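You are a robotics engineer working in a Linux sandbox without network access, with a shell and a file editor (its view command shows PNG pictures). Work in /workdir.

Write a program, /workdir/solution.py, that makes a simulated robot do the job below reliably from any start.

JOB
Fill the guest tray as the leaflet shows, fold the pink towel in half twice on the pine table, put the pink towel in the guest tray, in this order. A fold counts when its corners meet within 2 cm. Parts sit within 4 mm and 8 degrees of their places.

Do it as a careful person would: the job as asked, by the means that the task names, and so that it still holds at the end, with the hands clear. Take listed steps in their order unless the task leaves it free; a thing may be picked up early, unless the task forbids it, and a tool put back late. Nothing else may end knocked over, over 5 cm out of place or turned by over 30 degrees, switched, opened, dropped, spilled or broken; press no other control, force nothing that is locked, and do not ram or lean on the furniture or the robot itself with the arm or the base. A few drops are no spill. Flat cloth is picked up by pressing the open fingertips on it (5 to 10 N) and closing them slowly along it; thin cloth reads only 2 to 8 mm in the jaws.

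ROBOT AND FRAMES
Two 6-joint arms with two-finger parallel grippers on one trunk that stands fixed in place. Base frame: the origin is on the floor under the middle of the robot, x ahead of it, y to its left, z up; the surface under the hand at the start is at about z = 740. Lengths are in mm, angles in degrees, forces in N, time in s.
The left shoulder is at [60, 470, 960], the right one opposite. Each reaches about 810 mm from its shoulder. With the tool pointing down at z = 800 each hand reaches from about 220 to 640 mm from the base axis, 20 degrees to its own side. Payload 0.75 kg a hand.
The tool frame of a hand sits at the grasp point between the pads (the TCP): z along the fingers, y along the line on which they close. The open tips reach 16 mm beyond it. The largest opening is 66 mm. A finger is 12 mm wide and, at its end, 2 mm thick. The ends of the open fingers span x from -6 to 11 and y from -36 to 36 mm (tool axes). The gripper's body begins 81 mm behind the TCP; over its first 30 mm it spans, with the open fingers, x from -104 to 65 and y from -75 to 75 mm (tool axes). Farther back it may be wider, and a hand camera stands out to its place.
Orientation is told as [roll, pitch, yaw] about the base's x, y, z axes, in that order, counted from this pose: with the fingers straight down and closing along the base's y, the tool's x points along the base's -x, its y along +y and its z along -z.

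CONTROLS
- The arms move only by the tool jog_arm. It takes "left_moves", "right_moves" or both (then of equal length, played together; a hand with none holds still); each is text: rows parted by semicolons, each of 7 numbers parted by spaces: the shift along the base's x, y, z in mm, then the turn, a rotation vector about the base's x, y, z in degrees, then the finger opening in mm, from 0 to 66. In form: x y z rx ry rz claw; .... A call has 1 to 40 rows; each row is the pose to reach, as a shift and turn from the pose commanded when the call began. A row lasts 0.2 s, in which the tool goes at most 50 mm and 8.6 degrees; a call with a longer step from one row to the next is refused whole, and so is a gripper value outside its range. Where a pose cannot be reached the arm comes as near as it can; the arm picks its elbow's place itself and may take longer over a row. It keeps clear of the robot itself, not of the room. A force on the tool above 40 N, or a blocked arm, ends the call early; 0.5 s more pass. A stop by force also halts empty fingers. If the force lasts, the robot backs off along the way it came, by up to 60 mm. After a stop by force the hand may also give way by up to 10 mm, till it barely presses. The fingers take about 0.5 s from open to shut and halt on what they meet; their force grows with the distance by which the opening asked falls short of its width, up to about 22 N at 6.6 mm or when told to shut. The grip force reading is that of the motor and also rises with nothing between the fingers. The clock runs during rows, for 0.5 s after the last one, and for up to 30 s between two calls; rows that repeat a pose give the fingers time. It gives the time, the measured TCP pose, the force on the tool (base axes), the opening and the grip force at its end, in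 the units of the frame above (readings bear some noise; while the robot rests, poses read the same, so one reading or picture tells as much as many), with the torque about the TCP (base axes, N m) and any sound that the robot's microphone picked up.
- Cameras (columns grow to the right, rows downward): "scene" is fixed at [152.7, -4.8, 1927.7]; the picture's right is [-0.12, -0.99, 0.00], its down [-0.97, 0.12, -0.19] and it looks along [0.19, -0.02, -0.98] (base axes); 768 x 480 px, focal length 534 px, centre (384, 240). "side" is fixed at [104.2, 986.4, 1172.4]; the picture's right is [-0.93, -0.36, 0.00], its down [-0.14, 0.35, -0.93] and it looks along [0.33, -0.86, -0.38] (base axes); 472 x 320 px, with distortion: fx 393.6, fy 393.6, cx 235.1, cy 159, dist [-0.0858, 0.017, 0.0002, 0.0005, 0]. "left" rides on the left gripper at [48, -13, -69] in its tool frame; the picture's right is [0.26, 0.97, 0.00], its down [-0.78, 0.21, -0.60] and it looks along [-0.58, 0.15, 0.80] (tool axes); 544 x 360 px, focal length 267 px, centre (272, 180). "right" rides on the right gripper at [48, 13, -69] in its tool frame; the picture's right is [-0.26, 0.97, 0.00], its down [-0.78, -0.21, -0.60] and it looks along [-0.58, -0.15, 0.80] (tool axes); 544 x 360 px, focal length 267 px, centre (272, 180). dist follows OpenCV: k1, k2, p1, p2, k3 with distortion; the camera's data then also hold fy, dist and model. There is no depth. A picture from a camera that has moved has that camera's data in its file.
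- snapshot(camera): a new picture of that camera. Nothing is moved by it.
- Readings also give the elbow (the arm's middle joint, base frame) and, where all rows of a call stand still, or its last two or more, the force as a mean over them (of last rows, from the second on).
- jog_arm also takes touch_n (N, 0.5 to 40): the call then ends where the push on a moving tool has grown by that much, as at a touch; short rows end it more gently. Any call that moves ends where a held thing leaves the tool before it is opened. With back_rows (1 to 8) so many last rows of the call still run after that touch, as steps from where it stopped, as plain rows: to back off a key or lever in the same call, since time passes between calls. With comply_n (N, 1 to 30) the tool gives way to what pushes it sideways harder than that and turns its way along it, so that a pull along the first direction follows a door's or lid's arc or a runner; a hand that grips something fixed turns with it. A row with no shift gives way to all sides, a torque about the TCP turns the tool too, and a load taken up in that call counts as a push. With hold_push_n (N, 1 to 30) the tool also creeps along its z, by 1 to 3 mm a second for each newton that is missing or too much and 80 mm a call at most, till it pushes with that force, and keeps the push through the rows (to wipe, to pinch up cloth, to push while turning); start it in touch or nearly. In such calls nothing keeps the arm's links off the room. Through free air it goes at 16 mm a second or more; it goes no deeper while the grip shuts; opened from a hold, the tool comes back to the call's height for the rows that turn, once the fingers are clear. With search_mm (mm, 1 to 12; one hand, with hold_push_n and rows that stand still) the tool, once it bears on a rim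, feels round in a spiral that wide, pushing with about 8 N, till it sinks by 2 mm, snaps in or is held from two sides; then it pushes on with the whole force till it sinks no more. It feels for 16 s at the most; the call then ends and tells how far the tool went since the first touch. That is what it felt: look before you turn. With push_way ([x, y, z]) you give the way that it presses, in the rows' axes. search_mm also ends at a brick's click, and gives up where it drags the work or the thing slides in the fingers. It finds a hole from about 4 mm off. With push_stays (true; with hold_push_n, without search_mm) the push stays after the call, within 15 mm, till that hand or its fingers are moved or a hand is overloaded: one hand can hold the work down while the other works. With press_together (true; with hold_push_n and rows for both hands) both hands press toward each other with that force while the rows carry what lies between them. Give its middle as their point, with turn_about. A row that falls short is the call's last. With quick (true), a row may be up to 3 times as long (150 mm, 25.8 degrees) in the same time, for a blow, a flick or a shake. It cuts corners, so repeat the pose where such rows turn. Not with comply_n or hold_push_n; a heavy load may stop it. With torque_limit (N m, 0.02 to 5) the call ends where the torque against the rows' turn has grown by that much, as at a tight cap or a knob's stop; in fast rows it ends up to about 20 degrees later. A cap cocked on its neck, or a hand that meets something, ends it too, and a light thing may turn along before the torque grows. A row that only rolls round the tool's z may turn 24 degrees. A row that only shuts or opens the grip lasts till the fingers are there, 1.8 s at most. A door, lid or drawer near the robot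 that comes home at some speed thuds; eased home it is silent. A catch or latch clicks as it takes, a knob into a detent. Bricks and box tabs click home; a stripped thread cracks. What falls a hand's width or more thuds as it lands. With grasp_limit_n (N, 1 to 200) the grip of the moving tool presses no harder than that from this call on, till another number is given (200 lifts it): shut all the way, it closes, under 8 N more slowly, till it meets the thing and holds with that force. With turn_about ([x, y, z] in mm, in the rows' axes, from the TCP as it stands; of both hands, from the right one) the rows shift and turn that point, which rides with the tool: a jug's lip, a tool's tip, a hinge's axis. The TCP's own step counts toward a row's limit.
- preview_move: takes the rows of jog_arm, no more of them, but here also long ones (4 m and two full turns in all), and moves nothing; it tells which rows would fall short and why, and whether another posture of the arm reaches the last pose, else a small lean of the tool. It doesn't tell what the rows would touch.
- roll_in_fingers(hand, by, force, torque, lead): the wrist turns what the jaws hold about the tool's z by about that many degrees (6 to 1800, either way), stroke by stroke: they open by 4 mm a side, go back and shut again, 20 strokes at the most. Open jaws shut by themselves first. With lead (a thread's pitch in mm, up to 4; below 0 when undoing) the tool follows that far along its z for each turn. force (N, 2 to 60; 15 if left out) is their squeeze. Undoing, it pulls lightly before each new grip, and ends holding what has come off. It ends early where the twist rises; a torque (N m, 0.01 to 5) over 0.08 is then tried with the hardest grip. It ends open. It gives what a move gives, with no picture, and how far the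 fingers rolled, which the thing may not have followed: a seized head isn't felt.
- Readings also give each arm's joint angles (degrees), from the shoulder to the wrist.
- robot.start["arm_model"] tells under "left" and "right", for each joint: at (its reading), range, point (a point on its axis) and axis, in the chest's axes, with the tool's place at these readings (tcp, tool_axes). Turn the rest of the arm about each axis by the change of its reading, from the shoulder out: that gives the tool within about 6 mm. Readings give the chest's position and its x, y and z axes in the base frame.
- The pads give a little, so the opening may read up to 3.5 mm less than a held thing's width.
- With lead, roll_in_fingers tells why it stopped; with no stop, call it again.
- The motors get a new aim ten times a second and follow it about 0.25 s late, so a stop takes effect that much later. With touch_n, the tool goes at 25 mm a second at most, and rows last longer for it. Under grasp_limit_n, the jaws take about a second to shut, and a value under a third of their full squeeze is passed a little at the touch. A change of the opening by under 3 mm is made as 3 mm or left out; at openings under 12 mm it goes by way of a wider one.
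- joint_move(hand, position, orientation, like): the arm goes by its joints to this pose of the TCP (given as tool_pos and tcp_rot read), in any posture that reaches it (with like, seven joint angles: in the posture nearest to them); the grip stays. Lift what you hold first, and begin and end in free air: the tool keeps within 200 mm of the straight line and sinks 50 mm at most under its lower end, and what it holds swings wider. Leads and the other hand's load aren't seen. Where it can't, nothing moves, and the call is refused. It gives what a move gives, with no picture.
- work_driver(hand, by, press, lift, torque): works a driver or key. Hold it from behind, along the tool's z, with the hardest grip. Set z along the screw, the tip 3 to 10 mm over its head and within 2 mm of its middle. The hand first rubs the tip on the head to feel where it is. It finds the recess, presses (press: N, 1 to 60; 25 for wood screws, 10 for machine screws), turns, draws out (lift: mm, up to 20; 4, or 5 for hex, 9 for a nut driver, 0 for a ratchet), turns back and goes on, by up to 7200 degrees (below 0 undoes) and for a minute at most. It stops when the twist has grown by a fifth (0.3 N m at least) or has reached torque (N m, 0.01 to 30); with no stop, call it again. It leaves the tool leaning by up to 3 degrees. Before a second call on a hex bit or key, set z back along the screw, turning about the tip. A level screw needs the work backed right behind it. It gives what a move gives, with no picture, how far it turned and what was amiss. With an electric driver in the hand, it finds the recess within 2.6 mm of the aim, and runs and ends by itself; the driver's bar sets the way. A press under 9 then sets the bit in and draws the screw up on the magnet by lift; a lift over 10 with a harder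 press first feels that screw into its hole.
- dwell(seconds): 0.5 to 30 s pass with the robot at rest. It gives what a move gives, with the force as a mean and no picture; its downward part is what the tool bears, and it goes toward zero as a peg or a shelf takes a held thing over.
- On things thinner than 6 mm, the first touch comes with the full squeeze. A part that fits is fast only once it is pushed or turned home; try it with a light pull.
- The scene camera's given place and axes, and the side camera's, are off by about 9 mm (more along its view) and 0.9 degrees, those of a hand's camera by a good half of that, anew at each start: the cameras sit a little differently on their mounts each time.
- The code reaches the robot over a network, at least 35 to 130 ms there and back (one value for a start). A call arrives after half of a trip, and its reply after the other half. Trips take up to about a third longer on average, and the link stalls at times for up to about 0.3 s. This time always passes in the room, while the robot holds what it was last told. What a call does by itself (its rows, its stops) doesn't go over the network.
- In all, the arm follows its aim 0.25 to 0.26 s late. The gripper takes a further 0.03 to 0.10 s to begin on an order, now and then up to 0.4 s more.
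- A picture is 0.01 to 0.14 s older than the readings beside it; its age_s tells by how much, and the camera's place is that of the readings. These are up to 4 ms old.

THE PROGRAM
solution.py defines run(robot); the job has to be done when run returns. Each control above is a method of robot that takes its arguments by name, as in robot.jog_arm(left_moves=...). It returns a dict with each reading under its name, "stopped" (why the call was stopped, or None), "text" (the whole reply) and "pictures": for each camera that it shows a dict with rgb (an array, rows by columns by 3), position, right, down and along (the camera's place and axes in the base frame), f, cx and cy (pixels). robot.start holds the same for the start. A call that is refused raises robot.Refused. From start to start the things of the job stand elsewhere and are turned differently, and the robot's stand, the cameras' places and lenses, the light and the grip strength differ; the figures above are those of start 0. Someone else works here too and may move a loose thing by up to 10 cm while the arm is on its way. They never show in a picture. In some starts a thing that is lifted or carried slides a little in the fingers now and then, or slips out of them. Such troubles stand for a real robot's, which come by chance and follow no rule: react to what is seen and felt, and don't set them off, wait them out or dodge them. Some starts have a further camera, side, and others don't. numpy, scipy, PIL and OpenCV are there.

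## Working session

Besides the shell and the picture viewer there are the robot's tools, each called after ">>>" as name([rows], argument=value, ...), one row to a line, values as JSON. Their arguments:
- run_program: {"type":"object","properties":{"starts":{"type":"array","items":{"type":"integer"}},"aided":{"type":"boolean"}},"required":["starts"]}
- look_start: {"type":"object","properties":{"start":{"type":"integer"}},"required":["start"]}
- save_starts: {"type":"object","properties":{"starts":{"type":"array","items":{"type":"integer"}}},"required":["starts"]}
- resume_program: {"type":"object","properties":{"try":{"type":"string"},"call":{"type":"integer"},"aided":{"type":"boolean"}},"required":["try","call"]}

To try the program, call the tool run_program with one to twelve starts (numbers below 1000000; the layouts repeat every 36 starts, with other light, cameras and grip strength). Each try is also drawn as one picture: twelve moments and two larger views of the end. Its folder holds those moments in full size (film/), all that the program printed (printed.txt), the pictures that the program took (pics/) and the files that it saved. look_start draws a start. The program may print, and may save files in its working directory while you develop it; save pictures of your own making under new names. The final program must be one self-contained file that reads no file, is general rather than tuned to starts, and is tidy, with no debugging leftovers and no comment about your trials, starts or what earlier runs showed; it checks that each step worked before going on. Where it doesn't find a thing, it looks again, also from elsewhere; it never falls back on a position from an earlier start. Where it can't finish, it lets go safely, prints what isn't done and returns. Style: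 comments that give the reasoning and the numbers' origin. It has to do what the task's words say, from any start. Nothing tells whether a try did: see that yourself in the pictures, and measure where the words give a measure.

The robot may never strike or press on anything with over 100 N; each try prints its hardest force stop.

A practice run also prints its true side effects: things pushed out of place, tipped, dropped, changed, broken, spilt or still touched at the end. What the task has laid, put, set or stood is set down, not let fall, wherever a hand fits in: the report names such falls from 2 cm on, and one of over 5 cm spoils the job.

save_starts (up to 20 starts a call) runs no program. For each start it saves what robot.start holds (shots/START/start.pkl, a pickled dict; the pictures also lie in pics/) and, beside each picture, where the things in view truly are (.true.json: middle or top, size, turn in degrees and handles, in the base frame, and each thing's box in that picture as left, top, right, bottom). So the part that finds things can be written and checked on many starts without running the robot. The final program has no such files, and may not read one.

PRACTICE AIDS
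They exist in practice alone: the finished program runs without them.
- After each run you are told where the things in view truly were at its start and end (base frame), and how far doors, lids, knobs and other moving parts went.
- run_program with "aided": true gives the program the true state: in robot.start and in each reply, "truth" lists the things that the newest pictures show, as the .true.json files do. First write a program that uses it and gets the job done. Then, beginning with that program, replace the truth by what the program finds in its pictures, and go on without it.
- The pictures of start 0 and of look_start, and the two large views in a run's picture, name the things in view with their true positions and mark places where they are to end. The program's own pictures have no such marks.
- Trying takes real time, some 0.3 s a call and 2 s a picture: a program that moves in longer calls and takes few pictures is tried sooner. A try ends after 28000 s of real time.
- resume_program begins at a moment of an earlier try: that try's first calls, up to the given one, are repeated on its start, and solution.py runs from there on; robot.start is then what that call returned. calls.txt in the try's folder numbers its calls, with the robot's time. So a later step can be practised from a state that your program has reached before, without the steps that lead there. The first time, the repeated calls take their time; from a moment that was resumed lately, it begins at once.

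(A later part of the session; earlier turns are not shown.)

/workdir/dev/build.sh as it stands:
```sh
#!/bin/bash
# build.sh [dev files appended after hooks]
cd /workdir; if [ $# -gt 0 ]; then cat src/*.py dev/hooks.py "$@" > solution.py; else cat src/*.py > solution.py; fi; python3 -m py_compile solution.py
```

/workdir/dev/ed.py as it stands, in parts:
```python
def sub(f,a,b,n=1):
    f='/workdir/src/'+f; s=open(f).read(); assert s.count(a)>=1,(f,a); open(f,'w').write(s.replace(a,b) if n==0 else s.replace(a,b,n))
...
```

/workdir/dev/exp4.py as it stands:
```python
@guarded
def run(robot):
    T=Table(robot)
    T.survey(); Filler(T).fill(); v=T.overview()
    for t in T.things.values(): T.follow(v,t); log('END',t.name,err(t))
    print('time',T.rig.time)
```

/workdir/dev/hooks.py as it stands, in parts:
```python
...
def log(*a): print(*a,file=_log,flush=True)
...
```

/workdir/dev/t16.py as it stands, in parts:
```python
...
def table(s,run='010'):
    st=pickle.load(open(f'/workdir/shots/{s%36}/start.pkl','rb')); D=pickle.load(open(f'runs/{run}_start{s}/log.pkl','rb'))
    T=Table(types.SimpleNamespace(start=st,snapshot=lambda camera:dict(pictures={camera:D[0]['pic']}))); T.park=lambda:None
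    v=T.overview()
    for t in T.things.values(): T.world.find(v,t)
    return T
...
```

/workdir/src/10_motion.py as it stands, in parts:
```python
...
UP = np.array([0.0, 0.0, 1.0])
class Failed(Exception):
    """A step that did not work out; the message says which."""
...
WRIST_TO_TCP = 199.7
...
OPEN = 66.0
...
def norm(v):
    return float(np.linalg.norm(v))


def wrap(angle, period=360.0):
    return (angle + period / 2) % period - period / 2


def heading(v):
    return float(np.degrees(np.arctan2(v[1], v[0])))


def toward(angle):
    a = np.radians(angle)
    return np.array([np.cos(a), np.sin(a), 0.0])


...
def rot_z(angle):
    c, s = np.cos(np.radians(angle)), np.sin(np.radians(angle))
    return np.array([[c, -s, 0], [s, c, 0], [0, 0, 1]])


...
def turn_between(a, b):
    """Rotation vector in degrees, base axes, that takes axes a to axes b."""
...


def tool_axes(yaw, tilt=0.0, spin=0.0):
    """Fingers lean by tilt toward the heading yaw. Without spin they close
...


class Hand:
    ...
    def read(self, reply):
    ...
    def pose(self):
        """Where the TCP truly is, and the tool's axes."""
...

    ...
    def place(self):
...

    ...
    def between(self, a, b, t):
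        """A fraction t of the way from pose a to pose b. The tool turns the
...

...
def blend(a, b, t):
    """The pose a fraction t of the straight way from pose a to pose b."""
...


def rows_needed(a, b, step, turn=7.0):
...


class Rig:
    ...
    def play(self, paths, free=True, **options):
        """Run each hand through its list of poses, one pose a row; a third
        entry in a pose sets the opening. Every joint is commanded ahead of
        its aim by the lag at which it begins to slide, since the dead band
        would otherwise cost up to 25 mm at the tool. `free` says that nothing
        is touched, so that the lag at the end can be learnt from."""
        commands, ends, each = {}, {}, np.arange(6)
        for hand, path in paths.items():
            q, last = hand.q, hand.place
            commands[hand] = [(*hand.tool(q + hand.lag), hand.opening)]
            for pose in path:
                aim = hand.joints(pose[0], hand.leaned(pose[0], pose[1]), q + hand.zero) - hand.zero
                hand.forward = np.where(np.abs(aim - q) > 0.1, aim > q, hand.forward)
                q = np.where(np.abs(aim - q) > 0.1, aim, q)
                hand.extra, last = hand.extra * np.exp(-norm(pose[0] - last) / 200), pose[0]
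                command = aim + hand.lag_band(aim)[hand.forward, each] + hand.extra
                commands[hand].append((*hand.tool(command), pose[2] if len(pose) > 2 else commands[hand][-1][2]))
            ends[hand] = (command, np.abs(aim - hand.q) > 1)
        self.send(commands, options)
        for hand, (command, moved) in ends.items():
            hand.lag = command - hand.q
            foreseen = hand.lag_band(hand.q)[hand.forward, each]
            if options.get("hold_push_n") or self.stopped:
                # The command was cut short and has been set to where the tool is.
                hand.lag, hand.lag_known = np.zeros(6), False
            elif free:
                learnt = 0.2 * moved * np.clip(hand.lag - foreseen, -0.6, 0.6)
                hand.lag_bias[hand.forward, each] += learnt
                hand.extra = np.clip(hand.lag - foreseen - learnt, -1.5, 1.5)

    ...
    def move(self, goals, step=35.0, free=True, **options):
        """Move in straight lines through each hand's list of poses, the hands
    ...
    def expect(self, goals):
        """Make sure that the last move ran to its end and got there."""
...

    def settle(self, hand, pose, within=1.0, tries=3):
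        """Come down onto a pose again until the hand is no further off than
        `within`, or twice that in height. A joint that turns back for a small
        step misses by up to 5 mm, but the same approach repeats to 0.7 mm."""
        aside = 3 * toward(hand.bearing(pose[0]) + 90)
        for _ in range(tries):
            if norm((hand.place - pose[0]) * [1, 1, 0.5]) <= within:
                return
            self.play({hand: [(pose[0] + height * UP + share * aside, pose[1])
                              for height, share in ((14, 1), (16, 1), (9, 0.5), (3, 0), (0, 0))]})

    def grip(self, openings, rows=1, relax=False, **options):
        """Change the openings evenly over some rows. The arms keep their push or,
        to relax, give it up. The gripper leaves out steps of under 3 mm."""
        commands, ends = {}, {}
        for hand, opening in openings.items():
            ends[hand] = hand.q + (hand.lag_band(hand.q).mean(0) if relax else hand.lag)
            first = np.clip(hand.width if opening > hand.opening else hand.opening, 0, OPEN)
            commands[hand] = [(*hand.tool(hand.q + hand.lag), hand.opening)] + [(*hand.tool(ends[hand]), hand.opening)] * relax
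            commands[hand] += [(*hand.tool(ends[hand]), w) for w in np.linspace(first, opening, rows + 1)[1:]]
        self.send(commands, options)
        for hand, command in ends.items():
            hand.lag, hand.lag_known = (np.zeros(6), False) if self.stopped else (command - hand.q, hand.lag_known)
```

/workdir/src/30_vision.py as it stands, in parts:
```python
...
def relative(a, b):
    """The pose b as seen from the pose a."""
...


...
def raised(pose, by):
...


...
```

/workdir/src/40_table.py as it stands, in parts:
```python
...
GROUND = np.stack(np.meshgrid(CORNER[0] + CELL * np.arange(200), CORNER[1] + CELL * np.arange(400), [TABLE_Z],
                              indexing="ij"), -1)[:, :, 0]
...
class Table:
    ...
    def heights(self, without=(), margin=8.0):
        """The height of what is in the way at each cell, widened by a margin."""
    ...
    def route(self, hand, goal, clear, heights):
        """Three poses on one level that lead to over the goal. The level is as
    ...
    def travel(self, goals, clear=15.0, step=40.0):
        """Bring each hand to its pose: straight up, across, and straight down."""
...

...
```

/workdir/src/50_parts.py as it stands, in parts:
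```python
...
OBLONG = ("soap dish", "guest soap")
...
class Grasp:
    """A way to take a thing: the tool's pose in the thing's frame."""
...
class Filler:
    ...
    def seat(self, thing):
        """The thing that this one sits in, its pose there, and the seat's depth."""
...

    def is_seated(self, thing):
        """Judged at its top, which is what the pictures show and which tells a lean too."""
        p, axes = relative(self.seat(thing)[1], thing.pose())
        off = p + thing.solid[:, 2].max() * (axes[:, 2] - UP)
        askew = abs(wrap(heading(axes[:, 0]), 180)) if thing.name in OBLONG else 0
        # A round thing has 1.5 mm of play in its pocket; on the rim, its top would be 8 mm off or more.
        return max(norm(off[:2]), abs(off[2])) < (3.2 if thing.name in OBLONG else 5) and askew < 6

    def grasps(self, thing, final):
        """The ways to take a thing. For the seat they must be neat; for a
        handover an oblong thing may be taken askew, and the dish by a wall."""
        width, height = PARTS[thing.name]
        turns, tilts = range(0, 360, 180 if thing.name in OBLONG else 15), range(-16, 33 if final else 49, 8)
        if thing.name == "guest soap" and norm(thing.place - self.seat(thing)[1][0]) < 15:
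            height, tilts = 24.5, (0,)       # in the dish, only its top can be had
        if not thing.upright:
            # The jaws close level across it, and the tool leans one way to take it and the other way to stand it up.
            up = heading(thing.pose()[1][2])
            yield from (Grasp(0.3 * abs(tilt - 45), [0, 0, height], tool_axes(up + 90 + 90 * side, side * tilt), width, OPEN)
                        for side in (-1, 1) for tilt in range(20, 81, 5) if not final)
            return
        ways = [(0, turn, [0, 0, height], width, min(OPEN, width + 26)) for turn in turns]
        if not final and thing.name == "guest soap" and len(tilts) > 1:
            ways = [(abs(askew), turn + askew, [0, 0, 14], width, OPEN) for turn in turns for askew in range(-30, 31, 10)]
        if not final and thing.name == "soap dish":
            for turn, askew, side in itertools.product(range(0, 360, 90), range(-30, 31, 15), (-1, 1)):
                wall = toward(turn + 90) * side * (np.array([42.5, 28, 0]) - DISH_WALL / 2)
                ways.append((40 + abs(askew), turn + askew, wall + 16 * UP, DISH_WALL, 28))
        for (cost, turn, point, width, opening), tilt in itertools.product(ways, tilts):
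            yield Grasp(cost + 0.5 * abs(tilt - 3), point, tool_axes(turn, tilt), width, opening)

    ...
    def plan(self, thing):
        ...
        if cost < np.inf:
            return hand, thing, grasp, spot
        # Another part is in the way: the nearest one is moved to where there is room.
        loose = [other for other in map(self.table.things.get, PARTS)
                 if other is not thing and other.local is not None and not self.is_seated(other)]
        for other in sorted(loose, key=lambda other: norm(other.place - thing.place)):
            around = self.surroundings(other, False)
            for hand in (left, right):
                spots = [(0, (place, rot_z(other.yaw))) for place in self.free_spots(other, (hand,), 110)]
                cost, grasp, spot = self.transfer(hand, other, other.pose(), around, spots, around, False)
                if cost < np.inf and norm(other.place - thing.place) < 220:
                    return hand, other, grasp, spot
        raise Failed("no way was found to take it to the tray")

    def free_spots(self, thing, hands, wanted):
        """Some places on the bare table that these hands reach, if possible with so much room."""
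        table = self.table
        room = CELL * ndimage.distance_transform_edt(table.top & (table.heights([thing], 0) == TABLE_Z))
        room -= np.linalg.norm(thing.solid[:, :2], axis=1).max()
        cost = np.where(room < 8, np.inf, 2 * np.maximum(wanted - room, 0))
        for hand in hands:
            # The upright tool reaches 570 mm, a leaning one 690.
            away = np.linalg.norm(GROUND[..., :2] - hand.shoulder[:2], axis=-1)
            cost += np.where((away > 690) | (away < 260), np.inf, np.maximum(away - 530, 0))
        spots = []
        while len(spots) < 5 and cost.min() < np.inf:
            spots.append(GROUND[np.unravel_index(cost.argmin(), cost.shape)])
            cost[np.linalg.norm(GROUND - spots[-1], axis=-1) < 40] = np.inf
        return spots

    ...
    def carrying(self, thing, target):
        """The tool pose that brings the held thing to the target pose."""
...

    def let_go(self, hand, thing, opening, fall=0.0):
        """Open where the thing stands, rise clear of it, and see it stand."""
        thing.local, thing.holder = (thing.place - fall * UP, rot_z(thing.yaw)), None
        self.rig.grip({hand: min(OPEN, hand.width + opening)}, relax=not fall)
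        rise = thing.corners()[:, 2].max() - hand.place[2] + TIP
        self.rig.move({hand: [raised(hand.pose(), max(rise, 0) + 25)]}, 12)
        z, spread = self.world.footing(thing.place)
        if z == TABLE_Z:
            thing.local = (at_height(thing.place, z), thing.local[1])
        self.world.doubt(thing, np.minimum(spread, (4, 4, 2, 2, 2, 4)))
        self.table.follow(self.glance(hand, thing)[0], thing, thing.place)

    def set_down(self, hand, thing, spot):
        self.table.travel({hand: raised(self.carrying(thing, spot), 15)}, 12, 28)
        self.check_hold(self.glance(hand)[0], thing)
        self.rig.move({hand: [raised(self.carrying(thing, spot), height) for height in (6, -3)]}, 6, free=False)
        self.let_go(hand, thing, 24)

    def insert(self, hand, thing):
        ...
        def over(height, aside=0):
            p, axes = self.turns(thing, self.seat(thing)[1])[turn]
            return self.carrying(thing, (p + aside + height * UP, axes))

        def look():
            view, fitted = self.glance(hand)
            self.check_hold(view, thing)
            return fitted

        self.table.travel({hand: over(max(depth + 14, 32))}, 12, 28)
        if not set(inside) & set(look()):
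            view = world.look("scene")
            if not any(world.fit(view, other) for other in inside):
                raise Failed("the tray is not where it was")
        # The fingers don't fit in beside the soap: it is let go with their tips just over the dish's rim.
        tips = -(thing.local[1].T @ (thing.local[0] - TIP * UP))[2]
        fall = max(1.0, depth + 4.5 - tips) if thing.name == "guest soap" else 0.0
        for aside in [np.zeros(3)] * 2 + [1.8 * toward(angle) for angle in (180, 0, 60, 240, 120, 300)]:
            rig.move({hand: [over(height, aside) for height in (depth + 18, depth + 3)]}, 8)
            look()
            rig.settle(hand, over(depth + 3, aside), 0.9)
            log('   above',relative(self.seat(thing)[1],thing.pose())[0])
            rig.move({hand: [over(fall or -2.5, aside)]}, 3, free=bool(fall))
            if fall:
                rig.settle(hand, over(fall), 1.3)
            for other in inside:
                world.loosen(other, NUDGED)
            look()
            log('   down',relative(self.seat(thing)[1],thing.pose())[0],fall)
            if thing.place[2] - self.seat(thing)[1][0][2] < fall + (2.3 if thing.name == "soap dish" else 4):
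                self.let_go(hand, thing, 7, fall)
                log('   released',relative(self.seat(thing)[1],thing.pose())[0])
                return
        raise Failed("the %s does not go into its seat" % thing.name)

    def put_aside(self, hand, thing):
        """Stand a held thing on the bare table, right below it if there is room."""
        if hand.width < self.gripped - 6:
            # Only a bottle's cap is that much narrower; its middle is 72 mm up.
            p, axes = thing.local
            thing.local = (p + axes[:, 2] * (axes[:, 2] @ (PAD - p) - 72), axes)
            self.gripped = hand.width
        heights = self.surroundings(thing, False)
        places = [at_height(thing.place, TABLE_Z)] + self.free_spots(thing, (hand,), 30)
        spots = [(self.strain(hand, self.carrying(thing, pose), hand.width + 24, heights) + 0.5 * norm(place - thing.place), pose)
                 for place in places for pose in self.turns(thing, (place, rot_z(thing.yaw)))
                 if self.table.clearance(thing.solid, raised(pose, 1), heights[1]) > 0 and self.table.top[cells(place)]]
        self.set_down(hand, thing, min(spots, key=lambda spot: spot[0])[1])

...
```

```bash
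cd /workdir; cat dev/ed.py; cat > /tmp/e1.py <<'EOF'
exec(open('dev/ed.py').read())
M='src/10_motion.py'; P='src/50_parts.py'
sub(M,'''                hand.forward = np.where(np.abs(aim - q) > 0.1, aim > q, hand.forward)
                q = np.where(np.abs(aim - q) > 0.1, aim, q)
''','''                # Turning back costs more in accuracy than a quarter of a degree is worth.
                goes = np.abs(aim - q) > np.where((aim > q) == hand.forward, 0.1, 0.25)
                hand.extra = hand.extra * np.where(goes & ((aim > q) != hand.forward), 0.5, 1)
                hand.forward, q = np.where(goes, aim > q, hand.forward), np.where(goes, aim, q)
''')
between(M,'    def settle(self','    def grip(self','''    def approach(self, hand, pose):
        """Come down onto a pose from 16 mm above and a little aside, so that
        the shoulder's joints and the elbow all arrive in a definite direction."""
        wrist = pose[0] - WRIST_TO_TCP * pose[1][:, 2] - hand.shoulder
        aside = rot_z(heading(wrist)) @ [4.5 if wrist[2] > 0 else -4.5, 3, 0]
        self.play({hand: [(pose[0] + height * UP + share * aside, pose[1])
                          for height, share in ((14, 1), (16, 1), (9, 0.5), (3, 0), (0, 0))]})

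    def settle(self, hand, pose, within=1.0, tries=3):
        """Approach a pose again until the hand is no further off than `within`,
        or twice that in height; returns how far off it is. A joint that turns back
        for a small step misses by up to 5 mm, but the same approach repeats to 0.7 mm."""
        for left in range(tries, -1, -1):
            off = norm((hand.place - pose[0]) * [1, 1, 0.5])
            if off <= within or not left:
                return off
            self.approach(hand, pose)

''')
sub(P,"range(-16, 33 if final else 49, 8)","range(-16, 25 if final else 49, 8)")
sub(P,'''        askew = abs(wrap(heading(axes[:, 0]), 180)) if thing.name in OBLONG else 0
''','''        askew = abs(wrap(heading(axes[:, 0]), 180)) if thing.name in OBLONG else 0
        lean = np.degrees(np.arccos(min(1, axes[2, 2])))
''')
sub(P,"else 5) and askew < 6","else 5) and max(askew, lean) < 6")
sub(P,'''            yield from (Grasp(0.3 * abs(tilt - 45), [0, 0, height], tool_axes(up + 90 + 90 * side, side * tilt), width, OPEN)
                        for side in (-1, 1) for tilt in range(20, 81, 5) if not final)
''','''            for side, tilt, along, out, opening in itertools.product((-1, 1), range(10, 81, 10), (0, 15), (0, 4), (OPEN, width + 12)):
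                axes = tool_axes(up + 90 + 90 * side, side * tilt)
                point = (height - along) * UP + out * thing.pose()[1][2]
                if not final:
                    yield Grasp(0.3 * abs(tilt - 45) + along + 3 * out + 0.3 * (OPEN - opening), point, axes, width, min(opening, OPEN))
''')
sub(P,'''    def free_spots(self, thing, hands, wanted):
        """Some places on the bare table that these hands reach, if possible with so much room."""''','''    def free_spots(self, thing, hands, wanted, nearby=0.0):
        """Some places on the bare table that these hands reach, if possible with
        so much room. `nearby` is the cost of each millimetre from the thing."""''')
sub(P,'''2 * np.maximum(wanted - room, 0))
''','''2 * np.maximum(wanted - room, 0))
        cost += nearby * np.linalg.norm(GROUND - thing.place, axis=-1)
''')
sub(P,"self.free_spots(thing, (hand,), 30)","self.free_spots(thing, (hand,), 30, 0.5)")
sub(P,"self.free_spots(other, (hand,), 110)","self.free_spots(other, (hand,), 110, 0.1)")
sub(P,'''    def let_go(self''','''    def carry(self, hand, thing, goal):
        """Travel with a load in stages of 45 mm, feeling the grip after each: a
        bottle that has slid down to its cap would drag the tray along."""
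        last = hand.pose()
        for corner in self.table.route(hand, goal, 13, self.table.heights(margin=16)) + [goal]:
            stages = rows_needed(last, corner, 45, 40)
            for k in range(1, stages + 1):
                if norm(corner[0] - last[0]) + norm(turn_between(last[1], corner[1])) > 2:
                    self.rig.move({hand: [blend(last, corner, k / stages)]}, 24)
                if self.rig.stopped or hand.width < max(1.5, self.gripped - 6):
                    raise Failed("the %s has slipped" % thing.name)
            last = corner
        self.rig.expect({hand: goal})

    def let_go(self''')
sub(P,"self.table.travel({hand: raised(self.carrying(thing, spot), 15)}, 12, 28)","self.carry(hand, thing, raised(self.carrying(thing, spot), 15))")
sub(P,"self.table.travel({hand: over(max(depth + 14, 32))}, 12, 28)","self.carry(hand, thing, over(max(depth + 14, 32)))")
between(P,"        for aside in [np.zeros(3)] * 2","            rig.move({hand: [over(fall or","""        for aside in [np.zeros(3)] * 3 + [1.8 * toward(angle) for angle in (180, 0, 60, 240, 120, 300)]:
            rig.approach(hand, over(depth + 3, aside))
            look()
            if rig.settle(hand, over(depth + 3, aside), 0.9) > 2:
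                continue
            log('   above',relative(self.seat(thing)[1],thing.pose())[0])
""")
sub(P,'''            if thing.place[2] - self.seat(thing)[1][0][2] < fall + (2.3 if thing.name == "soap dish" else 4):
''','''            off = thing.place - self.seat(thing)[1][0]
            if norm(off[:2]) < 3.5 and off[2] < fall + (2.3 if thing.name == "soap dish" else 3.3):
''')
EOF
python3 /tmp/e1.py && dev/build.sh dev/exp4.py
```

```text
def sub(f,a,b,n=1):
    f='/workdir/src/'+f; s=open(f).read(); assert s.count(a)>=1,(f,a); open(f,'w').write(s.replace(a,b) if n==0 else s.replace(a,b,n))
def between(f,a,b,new):
    f='/workdir/src/'+f; s=open(f).read(); i=s.index(a); j=s.index(b,i) if b else len(s); open(f,'w').write(s[:i]+new+s[j:])Traceback (most recent call last):
  File "/tmp/e1.py", line 3, in <module>
    sub(M,'''                hand.forward = np.where(np.abs(aim - q) > 0.1, aim > q, hand.forward)
    ~~~^^^^^^^^^^^^^^^^^^^^^^^^^^^^^^^^^^^^^^^^^^^^^^^^^^^^^^^^^^^^^^^^^^^^^^^^^^^^^^^^^^^^^^^^^^^
                    q = np.where(np.abs(aim - q) > 0.1, aim, q)
                    ^^^^^^^^^^^^^^^^^^^^^^^^^^^^^^^^^^^^^^^^^^^
    ...<3 lines>...
                    hand.forward, q = np.where(goes, aim > q, hand.forward), np.where(goes, aim, q)
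                    ^^^^^^^^^^^^^^^^^^^^^^^^^^^^^^^^^^^^^^^^^^^^^^^^^^^^^^^^^^^^^^^^^^^^^^^^^^^^^^^
    ''')
    ^^^^
  File "<string>", line 2, in sub
FileNotFoundError: [Errno 2] No such file or directory: '/workdir/src/src/10_motion.py'
```

>>> run_program(starts=[2,6,9,11,13,14,17,20], aided=true)

```text
start 2: the program ran to its end; ended at 371 s after 237 calls; force stops 0; side effects: none; picture: runs/017_start2/film.png
truly, at the start (base frame, mm): soap dish middle [579.0, 332.0, 750.0], turned 101.0 degrees; guest soap middle [470.0, 318.0, 752.0], turned -23.0 degrees; tumbler middle [351.0, 276.0, 784.0], turned -65.0 degrees; guest lotion middle [641.0, 166.0, 780.0], turned -140.0 degrees; guest shampoo middle [705.0, 189.0, 780.0], turned -28.0 degrees; pink towel middle [450.0, 8.0, 763.0], its own corners [[340.0, -23.0, 743.0], [440.0, -69.0, 743.0], [593.0, -93.0, 743.0], [356.0, -8.0, 791.0]], 26% lying open; pine table top [565.0, -50.0, 740.0], turned -90.0 degrees; guest tray top [395.0, -288.0, 745.0], turned -90.0 degrees; guest tray middle [395.0, -335.0, 752.0], turned -90.0 degrees
truly, at the end (base frame, mm): soap dish middle [319.0, -432.0, 755.0], turned -90.0 degrees; guest soap middle [319.0, -433.0, 761.0], turned 91.0 degrees; tumbler middle [486.0, -434.0, 789.0], turned -112.0 degrees; guest lotion middle [406.0, -413.0, 784.0], turned -165.0 degrees; guest shampoo middle [407.0, -454.0, 784.0], turned -20.0 degrees; pink towel middle [450.0, 8.0, 763.0], its own corners [[340.0, -23.0, 743.0], [440.0, -69.0, 743.0], [593.0, -93.0, 743.0], [356.0, -8.0, 791.0]], 26% lying open; pine table top [565.0, -50.0, 740.0], turned -90.0 degrees; guest tray top [395.0, -290.0, 745.0], turned -90.0 degrees; guest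 tray middle [395.0, -337.0, 752.0], turned -90.0 degrees
time 370.3

start 6: the program ran to its end; ended at 362 s after 232 calls; force stops 0; side effects: none; picture: runs/017_start6/film.png
truly, at the start (base frame, mm): soap dish middle [654.0, 171.0, 750.0], turned -135.0 degrees; guest soap middle [427.0, 270.0, 752.0], turned 16.0 degrees; tumbler middle [703.0, 428.0, 784.0], turned -175.0 degrees; guest lotion middle [391.0, 538.0, 780.0], turned 104.0 degrees; guest shampoo middle [459.0, 412.0, 780.0], turned 170.0 degrees; pink towel middle [422.0, 75.0, 761.0], its own corners [[304.0, 38.0, 743.0], [414.0, -2.0, 743.0], [576.0, -14.0, 747.0], [328.0, 52.0, 785.0]], 28% lying open; pine table top [565.0, 0.0, 740.0], turned -90.0 degrees; guest tray top [395.0, -238.0, 745.0], turned -90.0 degrees; guest tray middle [395.0, -285.0, 752.0], turned -90.0 degrees
truly, at the end (base frame, mm): soap dish middle [316.0, -381.0, 755.0], turned -90.0 degrees; guest soap middle [317.0, -381.0, 761.0], turned -90.0 degrees; tumbler middle [484.0, -380.0, 789.0], turned 88.0 degrees; guest lotion middle [405.0, -358.0, 784.0], turned 64.0 degrees; guest shampoo middle [406.0, -401.0, 784.0], turned 54.0 degrees; pink towel middle [422.0, 75.0, 761.0], its own corners [[304.0, 38.0, 743.0], [414.0, -2.0, 743.0], [576.0, -14.0, 747.0], [328.0, 52.0, 785.0]], 28% lying open; pine table top [565.0, 0.0, 740.0], turned -90.0 degrees; guest tray top [395.0, -238.0, 745.0], turned -90.0 degrees; guest tray middle [395.0, -285.0, 752.0], turned -90.0 degrees
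time 361.3

start 9: the program ran to its end; ended at 463 s after 333 calls; force stops 0; side effects: none; picture: runs/017_start9/film.png
truly, at the start (base frame, mm): soap dish middle [343.0, 332.0, 750.0], turned 120.0 degrees; guest soap middle [460.0, 273.0, 752.0], turned 13.0 degrees; tumbler middle [580.0, 172.0, 784.0], turned 54.0 degrees; guest lotion middle [520.0, 100.0, 780.0], turned 3.0 degrees; guest shampoo middle [354.0, 156.0, 780.0], turned 180.0 degrees; pink towel middle [494.0, -70.0, 761.0], its own corners [[411.0, -148.0, 743.0], [507.0, -143.0, 747.0], [657.0, -103.0, 744.0], [426.0, -133.0, 801.0]], 27% lying open; pine table top [615.0, -100.0, 740.0], turned -90.0 degrees; guest tray top [445.0, -338.0, 745.0], turned -90.0 degrees
truly, at the end (base frame, mm): soap dish middle [373.0, -479.0, 755.0], turned 91.0 degrees; guest soap middle [373.0, -481.0, 761.0], turned -89.0 degrees; tumbler middle [540.0, -480.0, 789.0], turned -73.0 degrees; guest lotion middle [463.0, -459.0, 784.0], turned -84.0 degrees; guest shampoo middle [472.0, -496.0, 771.0], turned 136.0 degrees; pink towel middle [494.0, -70.0, 761.0], its own corners [[411.0, -148.0, 743.0], [507.0, -143.0, 747.0], [657.0, -103.0, 744.0], [426.0, -133.0, 801.0]], 27% lying open; pine table top [615.0, -100.0, 740.0], turned -90.0 degrees; guest tray top [449.0, -338.0, 745.0], turned -90.0 degrees; guest tray middle [450.0, -385.0, 752.0], turned -90.0 degrees
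FAILED the guest lotion is not in its place: no way was found to take it to the tray

start 11: the program ran to its end; ended at 358 s after 235 calls; force stops 0; side effects: none; picture: runs/017_start11/film.png
truly, at the start (base frame, mm): soap dish middle [422.0, 241.0, 750.0], turned -94.0 degrees; guest soap middle [464.0, 489.0, 752.0], turned 149.0 degrees; tumbler middle [542.0, 189.0, 784.0], turned -94.0 degrees; guest lotion middle [351.0, 309.0, 780.0], turned 138.0 degrees; guest shampoo middle [559.0, 289.0, 780.0], turned 134.0 degrees; pink towel middle [459.0, -15.0, 762.0], its own corners [[350.0, -48.0, 743.0], [449.0, -90.0, 743.0], [609.0, -107.0, 743.0], [364.0, -36.0, 792.0]], 28% lying open; pine table top [565.0, -50.0, 740.0], turned -90.0 degrees; guest tray top [395.0, -288.0, 745.0], turned -90.0 degrees; guest tray middle [395.0, -335.0, 752.0], turned -90.0 degrees
truly, at the end (base frame, mm): soap dish middle [319.0, -431.0, 755.0], turned 90.0 degrees; guest soap middle [318.0, -430.0, 761.0], turned -90.0 degrees; tumbler middle [485.0, -430.0, 789.0], turned 158.0 degrees; guest lotion middle [405.0, -409.0, 784.0], turned 123.0 degrees; guest shampoo middle [407.0, -451.0, 784.0], turned 30.0 degrees; pink towel middle [459.0, -15.0, 762.0], its own corners [[350.0, -48.0, 743.0], [449.0, -90.0, 743.0], [609.0, -107.0, 743.0], [364.0, -36.0, 792.0]], 28% lying open; pine table top [565.0, -50.0, 740.0], turned -90.0 degrees; guest tray top [395.0, -288.0, 745.0], turned -90.0 degrees; guest tray middle [395.0, -335.0, 752.0], turned -90.0 degrees
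time 357.1

start 13: the program ran to its end; ended at 347 s after 228 calls; force stops 0; side effects: none; picture: runs/017_start13/film.png
truly, at the start (base frame, mm): soap dish middle [496.0, 295.0, 750.0], turned -6.0 degrees; guest soap middle [335.0, 220.0, 752.0], turned 118.0 degrees; tumbler middle [597.0, 95.0, 784.0], turned -128.0 degrees; guest lotion middle [583.0, 376.0, 780.0], turned -91.0 degrees; guest shampoo middle [587.0, 285.0, 780.0], turned -19.0 degrees; pink towel middle [518.0, 3.0, 760.0], its own corners [[410.0, -8.0, 743.0], [492.0, -64.0, 743.0], [647.0, -102.0, 743.0], [420.0, 3.0, 796.0]], 28% lying open; pine table top [615.0, -100.0, 740.0], turned -90.0 degrees; guest tray top [445.0, -338.0, 745.0], turned -90.0 degrees; guest tray middle [445.0, -385.0, 752.0], turned -90.0 degrees
truly, at the end (base frame, mm): soap dish middle [369.0, -483.0, 755.0], turned -90.0 degrees; guest soap middle [368.0, -483.0, 761.0], turned -90.0 degrees; tumbler middle [537.0, -483.0, 789.0], turned -178.0 degrees; guest lotion middle [458.0, -464.0, 784.0], turned -119.0 degrees; guest shampoo middle [459.0, -505.0, 784.0], turned -76.0 degrees; pink towel middle [518.0, 3.0, 760.0], its own corners [[410.0, -8.0, 743.0], [492.0, -64.0, 743.0], [647.0, -102.0, 743.0], [420.0, 3.0, 796.0]], 28% lying open; pine table top [615.0, -100.0, 740.0], turned -90.0 degrees; guest tray top [445.0, -341.0, 745.0], turned -90.0 degrees; guest tray middle [445.0, -388.0, 752.0], turned -90.0 degrees
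time 346.1

start 14: the program ran to its end; ended at 357 s after 226 calls; force stops 0; side effects: none; picture: runs/017_start14/film.png
truly, at the start (base frame, mm): soap dish middle [336.0, 212.0, 750.0], turned 73.0 degrees; guest soap middle [424.0, 420.0, 752.0], turned -76.0 degrees; tumbler middle [401.0, 309.0, 784.0], turned -52.0 degrees; guest lotion middle [695.0, 355.0, 780.0], turned 141.0 degrees; guest shampoo middle [540.0, 217.0, 780.0], turned 171.0 degrees; pink towel middle [411.0, 11.0, 759.0], its own corners [[298.0, -9.0, 743.0], [397.0, -64.0, 745.0], [550.0, -92.0, 743.0], [314.0, -15.0, 772.0]], 28% lying open; pine table top [565.0, -50.0, 740.0], turned -90.0 degrees; guest tray top [395.0, -288.0, 745.0], turned -90.0 degrees; guest tray middle [395.0, -335.0, 752.0], turned -90.0 degrees
truly, at the end (base frame, mm): soap dish middle [317.0, -430.0, 755.0], turned -90.0 degrees; guest soap middle [317.0, -430.0, 761.0], turned -89.0 degrees; tumbler middle [485.0, -431.0, 789.0], turned 174.0 degrees; guest lotion middle [408.0, -408.0, 784.0], turned 137.0 degrees; guest shampoo middle [406.0, -452.0, 784.0], turned 53.0 degrees; pink towel middle [411.0, 11.0, 759.0], its own corners [[298.0, -9.0, 743.0], [397.0, -64.0, 745.0], [550.0, -92.0, 743.0], [314.0, -15.0, 772.0]], 28% lying open; pine table top [565.0, -50.0, 740.0], turned -90.0 degrees; guest tray top [395.0, -288.0, 745.0], turned -90.0 degrees; guest tray middle [395.0, -335.0, 752.0], turned -90.0 degrees
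time 356.9

start 17: the program ran to its end; ended at 444 s after 339 calls; force stops 0; side effects: none; picture: runs/017_start17/film.png
truly, at the start (base frame, mm): soap dish middle [345.0, 375.0, 750.0], turned -123.0 degrees; guest soap middle [619.0, 364.0, 752.0], turned 56.0 degrees; tumbler middle [459.0, 219.0, 784.0], turned 71.0 degrees; guest lotion middle [510.0, 147.0, 780.0], turned -8.0 degrees; guest shampoo middle [476.0, 393.0, 780.0], turned -126.0 degrees; pink towel middle [467.0, -37.0, 761.0], its own corners [[353.0, -37.0, 743.0], [431.0, -99.0, 743.0], [594.0, -144.0, 743.0], [367.0, -37.0, 792.0]], 28% lying open; pine table top [615.0, -100.0, 740.0], turned -90.0 degrees; guest tray top [445.0, -338.0, 745.0], turned -90.0 degrees; guest tray middle [445.0, -385.0, 752.0], turned -90.0 degrees
truly, at the end (base frame, mm): soap dish middle [357.0, -493.0, 755.0], turned -126.0 degrees; guest soap middle [340.0, -605.0, 752.0], turned 40.0 degrees; tumbler middle [459.0, 219.0, 784.0], turned 71.0 degrees; guest lotion middle [510.0, 147.0, 780.0], turned -8.0 degrees; guest shampoo middle [476.0, 393.0, 780.0], turned -126.0 degrees; pink towel middle [467.0, -37.0, 761.0], its own corners [[353.0, -37.0, 743.0], [431.0, -99.0, 743.0], [594.0, -144.0, 743.0], [367.0, -37.0, 792.0]], 28% lying open; pine table top [615.0, -100.0, 740.0], turned -90.0 degrees; guest tray top [505.0, -423.0, 745.0], turned -127.0 degrees; guest tray middle [477.0, -461.0, 752.0], turned -127.0 degrees
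FAILED the guest soap is not in its place: the tray is not where it was

start 20: the program ran to its end; ended at 414 s after 261 calls; force stops 0; side effects: none; picture: runs/017_start20/film.png
truly, at the start (base frame, mm): soap dish middle [540.0, 261.0, 750.0], turned -103.0 degrees; guest soap middle [346.0, 387.0, 752.0], turned -87.0 degrees; tumbler middle [612.0, 397.0, 784.0], turned 82.0 degrees; guest lotion middle [711.0, 291.0, 780.0], turned -129.0 degrees; guest shampoo middle [528.0, 412.0, 780.0], turned 126.0 degrees; pink towel middle [426.0, 56.0, 761.0], its own corners [[324.0, 9.0, 743.0], [413.0, -20.0, 752.0], [558.0, -41.0, 746.0], [343.0, 44.0, 798.0]], 27% lying open; pine table top [615.0, 0.0, 740.0], turned -90.0 degrees; guest tray top [445.0, -238.0, 745.0], turned -90.0 degrees; guest tray middle [445.0, -285.0, 752.0], turned -90.0 degrees
truly, at the end (base frame, mm): soap dish middle [368.0, -381.0, 755.0], turned 90.0 degrees; guest soap middle [368.0, -382.0, 761.0], turned -90.0 degrees; tumbler middle [535.0, -380.0, 790.0], turned -11.0 degrees; guest lotion middle [458.0, -359.0, 784.0], turned -134.0 degrees; guest shampoo middle [459.0, -401.0, 784.0], turned -11.0 degrees; pink towel middle [426.0, 56.0, 761.0], its own corners [[324.0, 9.0, 743.0], [413.0, -20.0, 752.0], [558.0, -41.0, 746.0], [343.0, 44.0, 798.0]], 27% lying open; pine table top [615.0, 0.0, 740.0], turned -90.0 degrees; guest tray top [445.0, -238.0, 745.0], turned -90.0 degrees
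time 413.8
```

```bash
cd /workdir; sed -i "s#M='src/10_motion.py'; P='src/50_parts.py'#M='10_motion.py'; P='50_parts.py'#" /tmp/e1.py; python3 /tmp/e1.py && dev/build.sh dev/exp4.py; grep -v "fit \|LOOK" runs/017_start17/log.txt | head -60; cat dev/brief.sh
```

```text
PLAN soap dish left tilt 0 w 56 spot [324.  52. 740.]  
   hold 55.0 [-0.1 -0.1 -0.3] [-0.  -0.2  0.2]
   hold 55.0 [-0.  0. -0.] [ 0.  -0.1  0. ]
PLAN soap dish right tilt 8 w 56 spot None  
   hold 55.0 [-0.4  0.2  0.5] [0.2 0.3 0.2]
   hold 55.0 [ 0.1 -0.  -0. ] [ 0.1 -0.1 -0. ]
   hold 55.0 [ 0.  0. -0.] [ 0.1 -0.1 -0. ]
   above [-0.6 -0.3  9.3]
   hold 55.0 [-0. -0.  0.] [ 0.  -0.1 -0. ]
   down [1.  1.9 0.4] 0.0
   released [ 1.1  1.5 -0.2]
PLAN guest soap left tilt 16 w 40 spot [304. -32. 740.]  
   hold 38.9 [-0.2  0.2 -0.2] [ 0.3 -0.  -0.3]
   hold 38.9 [-0.  -0.   0.1] [ 0.   0.1 -0.1]
PLAN guest soap right tilt 16 w 40 spot None  
   hold 38.9 [-0.4  0.1  0.1] [-0.   0.  -0.1]
   hold 38.9 [ 0. -0.  0.] [-0.   0.1  0. ]
   hold 38.9 [0. 0. 0.] [ 0.  0. -0.]
   above [ 0.1 -0.6 18.2]
   hold 38.9 [ 0.  0. -0.] [ 0.  0. -0.]
   down [ 0.3 -0.6  5.3] 6.681533687005281
   released [-0.3 -5.4  1.7]
PLAN guest soap right tilt 0 w 40 spot None  
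   hold unseen 42.2
   hold unseen 39.4
FAILED the tray is not where it was
   hold unseen 39.2
PLAN guest soap right tilt 16 w 40 spot None  
   hold 40.5 [ 2.4 -0.2  0.5] [ 1.  -0.6 -5.7]
   hold 40.5 [0.1 0.2 0.1] [ 0.5  0.2 -0. ]
FAILED the tray is not where it was
   hold 40.5 [0.1 0.1 0.2] [ 0.3  0.7 -0.1]
PLAN guest soap right tilt 0 w 40 spot None  
   hold 41.4 [ 0.8 -0.1  0.2] [-0.1  0.   4.6]
   hold 41.4 [ 0.  -0.   0.1] [-0.1  0.1  0.1]
FAILED the tray is not where it was
   hold 41.4 [ 0. -0.  0.] [-0.1  0.1  0.1]
PLAN guest soap right tilt 0 w 40 spot None  
   hold 41.4 [0.8 0.2 0.2] [-0.1 -0.   2.9]
   hold 41.4 [0.  0.  0.1] [0.  0.1 0.1]
FAILED the tray is not where it was
   hold 41.4 [-0. -0. -0.] [-0.1  0.1  0.1]
PLAN guest soap right tilt 0 w 40 spot None  
   hold 41.6 [ 0.3 -0.   0.2] [-0.1  0.1  1.3]
   hold 41.4 [ 0.  -0.   0.1] [-0.   0.1  0.1]
FAILED the tray is not where it was
   hold 41.4 [ 0. -0. -0.] [-0.1  0.1  0.1]
PLAN guest soap right tilt 0 w 40 spot None  
   hold unseen 41.1
   hold 41.1 [0.3 0.4 0.5] [-0.6 -0.3 -2.2]
FAILED the tray is not where it was
   hold 41.1 [-0.  -0.1 -0.1] [-0.2  0.2  0.1]
PLAN guest soap right tilt 8 w 40 spot None  
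   hold 40.9 [ 1.7 -0.1  2.2] [ 3.5  6.6 -5.2]
   hold 40.9 [0.1 0.1 0.2] [0.5 0.1 0.1]
FAILED the tray is not where it was
   hold 40.9 [-0.  0.  0.] [0.1 0.2 0.1]
PLAN guest soap right tilt 8 w 40 spot None  
   hold 40.9 [ 1.5 -0.3  2.6] [ 3.2  6.1 -5. ]
   hold 40.9 [0.  0.1 0.1] [ 0.2 -0.2 -0. ]
#!/bin/bash
# brief.sh run start...
r=$1; shift; for s in "$@"; do echo; echo "== $s"; awk '/PLAN/{p=1} p' /workdir/runs/${r}_start$s/log.txt | grep -v "  fit\|END\|  hold [0-9]" | sed 's/LOOK \([0-9]*\).*/\1/; s/  */ /g' | tr '\n' ';' | sed 's/PLAN/\nPLAN/g; s/;\([0-9]*;\)*\([0-9]\+;\)/;\2/g' | cut -c1-420; done
```

```bash
cd /workdir; awk '/down \[ 0.3 -0.6/{p=1} p' runs/017_start17/log.txt | head -60; cat dev/pics.py dev/sl.py
```

```text
   down [ 0.3 -0.6  5.3] 6.681533687005281
LOOK 39 right t=146.4 call 99
   fit guest tray True 258/260/353 chi 12.1 sd 0.29 err [ 5.1 -3.1  0. ] yaw -0.2 tilt 0.1/0
   fit guest soap True 34/48/54 chi 5.8 sd 0.32 err [ 9.  -4.4 -6. ] yaw 0.1 tilt 1.8/2
   released [-0.3 -5.4  1.7]
LOOK 40 scene t=149.2 call 101
   fit guest tray True 142/155/230 chi 3.7 sd 0.24 err [ 4.6 -3.6 -0. ] yaw -0.2 tilt 0.1/0
   fit soap dish True 25/34/44 chi 3.1 sd 0.55 err [ 4.6 -9.8 -7.7] yaw -7.1 tilt 0.3/9
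   fit guest soap True 43/52/52 chi 17.0 sd 0.56 err [ 7.1 -1.2 -2.1] yaw -0.9 tilt 1.4/9
   fit tumbler True 46/47/48 chi 3.2 sd 0.24 err [ 9.1 -2.5 -0.1] tilt 0.0/0
   fit guest shampoo True 22/22/22 chi 0.1 sd 0.34 err [ 9.6 -2.5 -0.3] tilt 0.1/0
   fit guest lotion True 15/15/15 chi 0.6 sd 0.14 err [ 8.9 -3.3 -0.1] tilt 0.1/0
PLAN guest soap right tilt 0 w 40 spot None  
LOOK 41 right t=152.4 call 103
   fit guest tray True 261/263/343 chi 0.8 sd 0.21 err [ 5.4 -3.6 -0.1] yaw -0.1 tilt 0.1/0
   fit guest soap False 20/51/52 chi 10.7 sd 0.41 
   fit guest soap True 41/49/50 chi 4.7 sd 0.31 err [ 4.5 -2.6 -1.1] yaw -1.9 tilt 1.9/9
LOOK 42 right t=158.7 call 105
   fit guest tray True 56/56/150 chi 13.2 sd 0.29 err [ 5.6 -3.8 -0.1] yaw -0.1 tilt 0.2/0
   fit guest soap True 62/74/74 chi 24.7 sd 0.39 err [ 2.3 -2.4  2.6] yaw -1.4 tilt 5.0/9
LOOK 43 right t=165.8 call 110
   fit guest soap False 16/62/81 chi 31.1 sd 0.88 
   fit guest soap False 26/63/79 chi 30.0 sd 0.77 
   fit guest soap False 16/62/81 chi 31.1 sd 0.88 
   hold unseen 42.2
LOOK 44 right t=172.0 call 112
   fit guest tray False 10/135/376 chi 19.9 sd 0.41 
   fit guest soap False 17/60/82 chi 34.1 sd 0.88 
   hold unseen 39.4
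LOOK 45 scene t=172.0 call 113
   fit guest tray False 11/152/230 chi 13.2 sd 0.41 
FAILED the tray is not where it was
LOOK 46 right t=175.3 call 115
   hold unseen 39.2
LOOK 47 right t=179.8 call 119
   fit guest soap False 7/68/70 chi 7.2 sd 0.76 
   fit guest soap True 61/64/64 chi 1.0 sd 0.22 err [ 3.  -2.5  0.1] yaw -0.6 tilt 0.0/0
LOOK 48 scene t=183.5 call 121
   fit guest tray False 18/160/230 chi 10.0 sd 0.42 
   fit soap dish True 35/35/35 chi 0.4 sd 0.22 err [ 4.4 -1.3  3.1] yaw 0.2 tilt 0.3/0
   fit guest soap True 47/51/51 chi 0.3 sd 0.40 err [ 3.3 -3.   0.1] yaw -0.7 tilt 0.0/0
   fit tumbler True 47/47/48 chi 3.2 sd 0.27 err [ 9.2 -2.5 -0.1] tilt 0.0/0
   fit guest shampoo True 22/22/22 chi 0.1 sd 0.33 err [ 9.8 -2.5 -0.3] tilt 0.1/0
   fit guest lotion True 15/15/15 chi 0.6 sd 0.15 err [ 9.  -3.3 -0. ] tilt 0.1/0
PLAN guest soap right tilt 16 w 40 spot None  
LOOK 49 right t=187.7 call 123
   fit guest soap True 70/70/70 chi 1.8 sd 0.22 err [ 3.3 -3.   0.1] yaw -0.6 tilt 0.0/0
LOOK 50 right t=189.5 call 125
   fit guest soap True 76/77/77 chi 1.1 sd 0.39 err [ 3.3 -3.   0. ] yaw -0.6 tilt 0.0/0
LOOK 51 right t=197.2 call 131
   fit guest soap True 61/76/96 chi 23.5 sd 0.47 err [ 3.2 -3.1 -0.2] yaw -1.2 tilt 2.1/3
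   hold 40.5 [ 2.4 -0.2  0.5] [ 1.  -0.6 -5.7]
LOOK 52 right t=200.2 call 133
   fit guest soap True 65/75/96 chi 1.9 sd 0.57 err [ 3.5 -3.  -0.2] yaw -0.7 tilt 2.3/4
   hold 40.5 [0.1 0.2 0.1] [ 0.5  0.2 -0. ]
LOOK 53 scene t=200.2 call 134
   fit guest tray False 15/168/230 chi 11.9 sd 0.41 
FAILED the tray is not where it was
LOOK 54 right t=203.2 call 136
   fit guest soap True 77/77/96 chi 2.7 sd 0.55 err [ 3.  -2.7 -0.1] yaw -0.9 tilt 2.5/4
# pics.py run start i j k... -> view/a.png (LOOK indices)
import sys,pickle,cv2,numpy as np,glob
run,s=sys.argv[1:3]; D=pickle.load(open(f'/workdir/runs/{run}_start{s}/log.pkl','rb'))
idx=[k for a in sys.argv[3:] for k in (range(int(a.split('-')[0]),int(a.split('-')[1])+1) if '-' in a else [int(a)])]
ims=[]
for k in idx:
    im=D[k]['pic']['rgb'][...,::-1].copy()
    if im.shape[1]!=544: im=cv2.resize(im,(544,340),interpolation=cv2.INTER_AREA)
    cv2.putText(im,'%d %s w%.1f'%(k,D[k]['cam'],D[k]['width'] or 0),(3,14),0,.5,(0,255,0)); ims.append(im)
cols=3 if len(ims)>4 else 2
M=np.zeros(((len(ims)+cols-1)//cols*360,min(cols,len(ims))*544,3),np.uint8)
for k,i in enumerate(ims): M[k//cols*360:k//cols*360+i.shape[0],k%cols*544:k%cols*544+544]=i
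cv2.imwrite('/workdir/view/a.png',M)
import sys,pickle,numpy as np
run,s,hn,name=sys.argv[1:5]; a,b=int(sys.argv[5]),int(sys.argv[6])
C=pickle.load(open(f'/workdir/runs/{run}_start{s}/calls.pkl','rb'))
for i in range(a,b+1):
    n,k,r=C[i]; t=[t for t in r.get('truth') or [] if t['name'].endswith(name) and 'top' not in t]
    t=t and (t[0]['centre'],t[0].get('tilt'))
    if n=='snapshot': print(i,'snap',k['camera'],t)
    else: print(i,n[:3],len(k.get(hn+'_moves','').split(';')),r['time'],r[hn+'_tool_pos'],'w',r[hn+'_width'],r[hn+'_finger_force'],t or '',r['stopped'] or '',[l for l in r['text'].split('\n') if 'sound' in l or 'heard' in l])
```

```bash
cd /workdir; python3 dev/pics.py 017 17 37 38 39 41 42 43; python3 dev/sl.py 017 17 right soap 92 112
```

```text
92 jog 4 140.6 [373.4, -480.7, 795.8] w 38.9 32.1 ([372.0, -481.0, 780.0], 0)  []
93 snap right ([372.0, -481.0, 780.0], 0)
94 jog 5 142.5 [371.9, -479.4, 794.1] w 38.9 32.3 ([370.0, -480.0, 778.0], 0)  []
95 jog 4 143.9 [371.1, -479.4, 781.2] w 38.9 32.4 ([369.0, -480.0, 766.0], 0)  []
96 snap right ([369.0, -480.0, 765.0], 0)
97 jog 1 145.3 [371.2, -479.8, 781.0] w 44.7 0.0 ([368.0, -479.0, 762.0], 0)  []
98 jog 3 146.4 [371.3, -480.1, 807.4] w 46.0 0.0 ([364.0, -473.0, 768.0], 2)  []
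99 snap right ([364.0, -473.0, 768.0], 2)
100 jog 9 149.2 [225.9, -623.0, 1018.3] w 46.0 0.1 ([363.0, -475.0, 768.0], 9)  []
101 snap scene ([363.0, -475.0, 768.0], 9)
102 jog 10 152.4 [370.9, -471.4, 859.5] w 66.0 0.0 ([363.0, -475.0, 768.0], 9)  []
103 snap right ([363.0, -475.0, 768.0], 9)
104 jog 26 158.7 [362.4, -474.9, 806.8] w 66.0 0.1 ([363.0, -475.0, 768.0], 9)  []
105 snap right ([363.0, -475.0, 768.0], 9)
106 jog 3 160.1 [359.7, -476.3, 792.2] w 66.0 0.1 ([363.0, -475.0, 768.0], 9)  []
107 jog 5 161.7 [358.0, -477.1, 790.3] w 66.0 0.0 ([363.0, -475.0, 768.0], 8)  []
108 jog 6 164.1 [354.2, -478.0, 787.9] w 44.2 31.7 ([367.0, -481.0, 765.0], 5)  []
109 jog 3 165.8 [353.5, -479.0, 799.6] w 42.2 32.4 ([364.0, -486.0, 776.0], 8)  []
110 snap right ([364.0, -486.0, 776.0], 8)
111 jog 27 172.0 [379.3, -484.6, 812.4] w 39.4 32.5 ([373.0, -477.0, 787.0], 17)  []
112 snap right ([373.0, -477.0, 787.0], 17)
```

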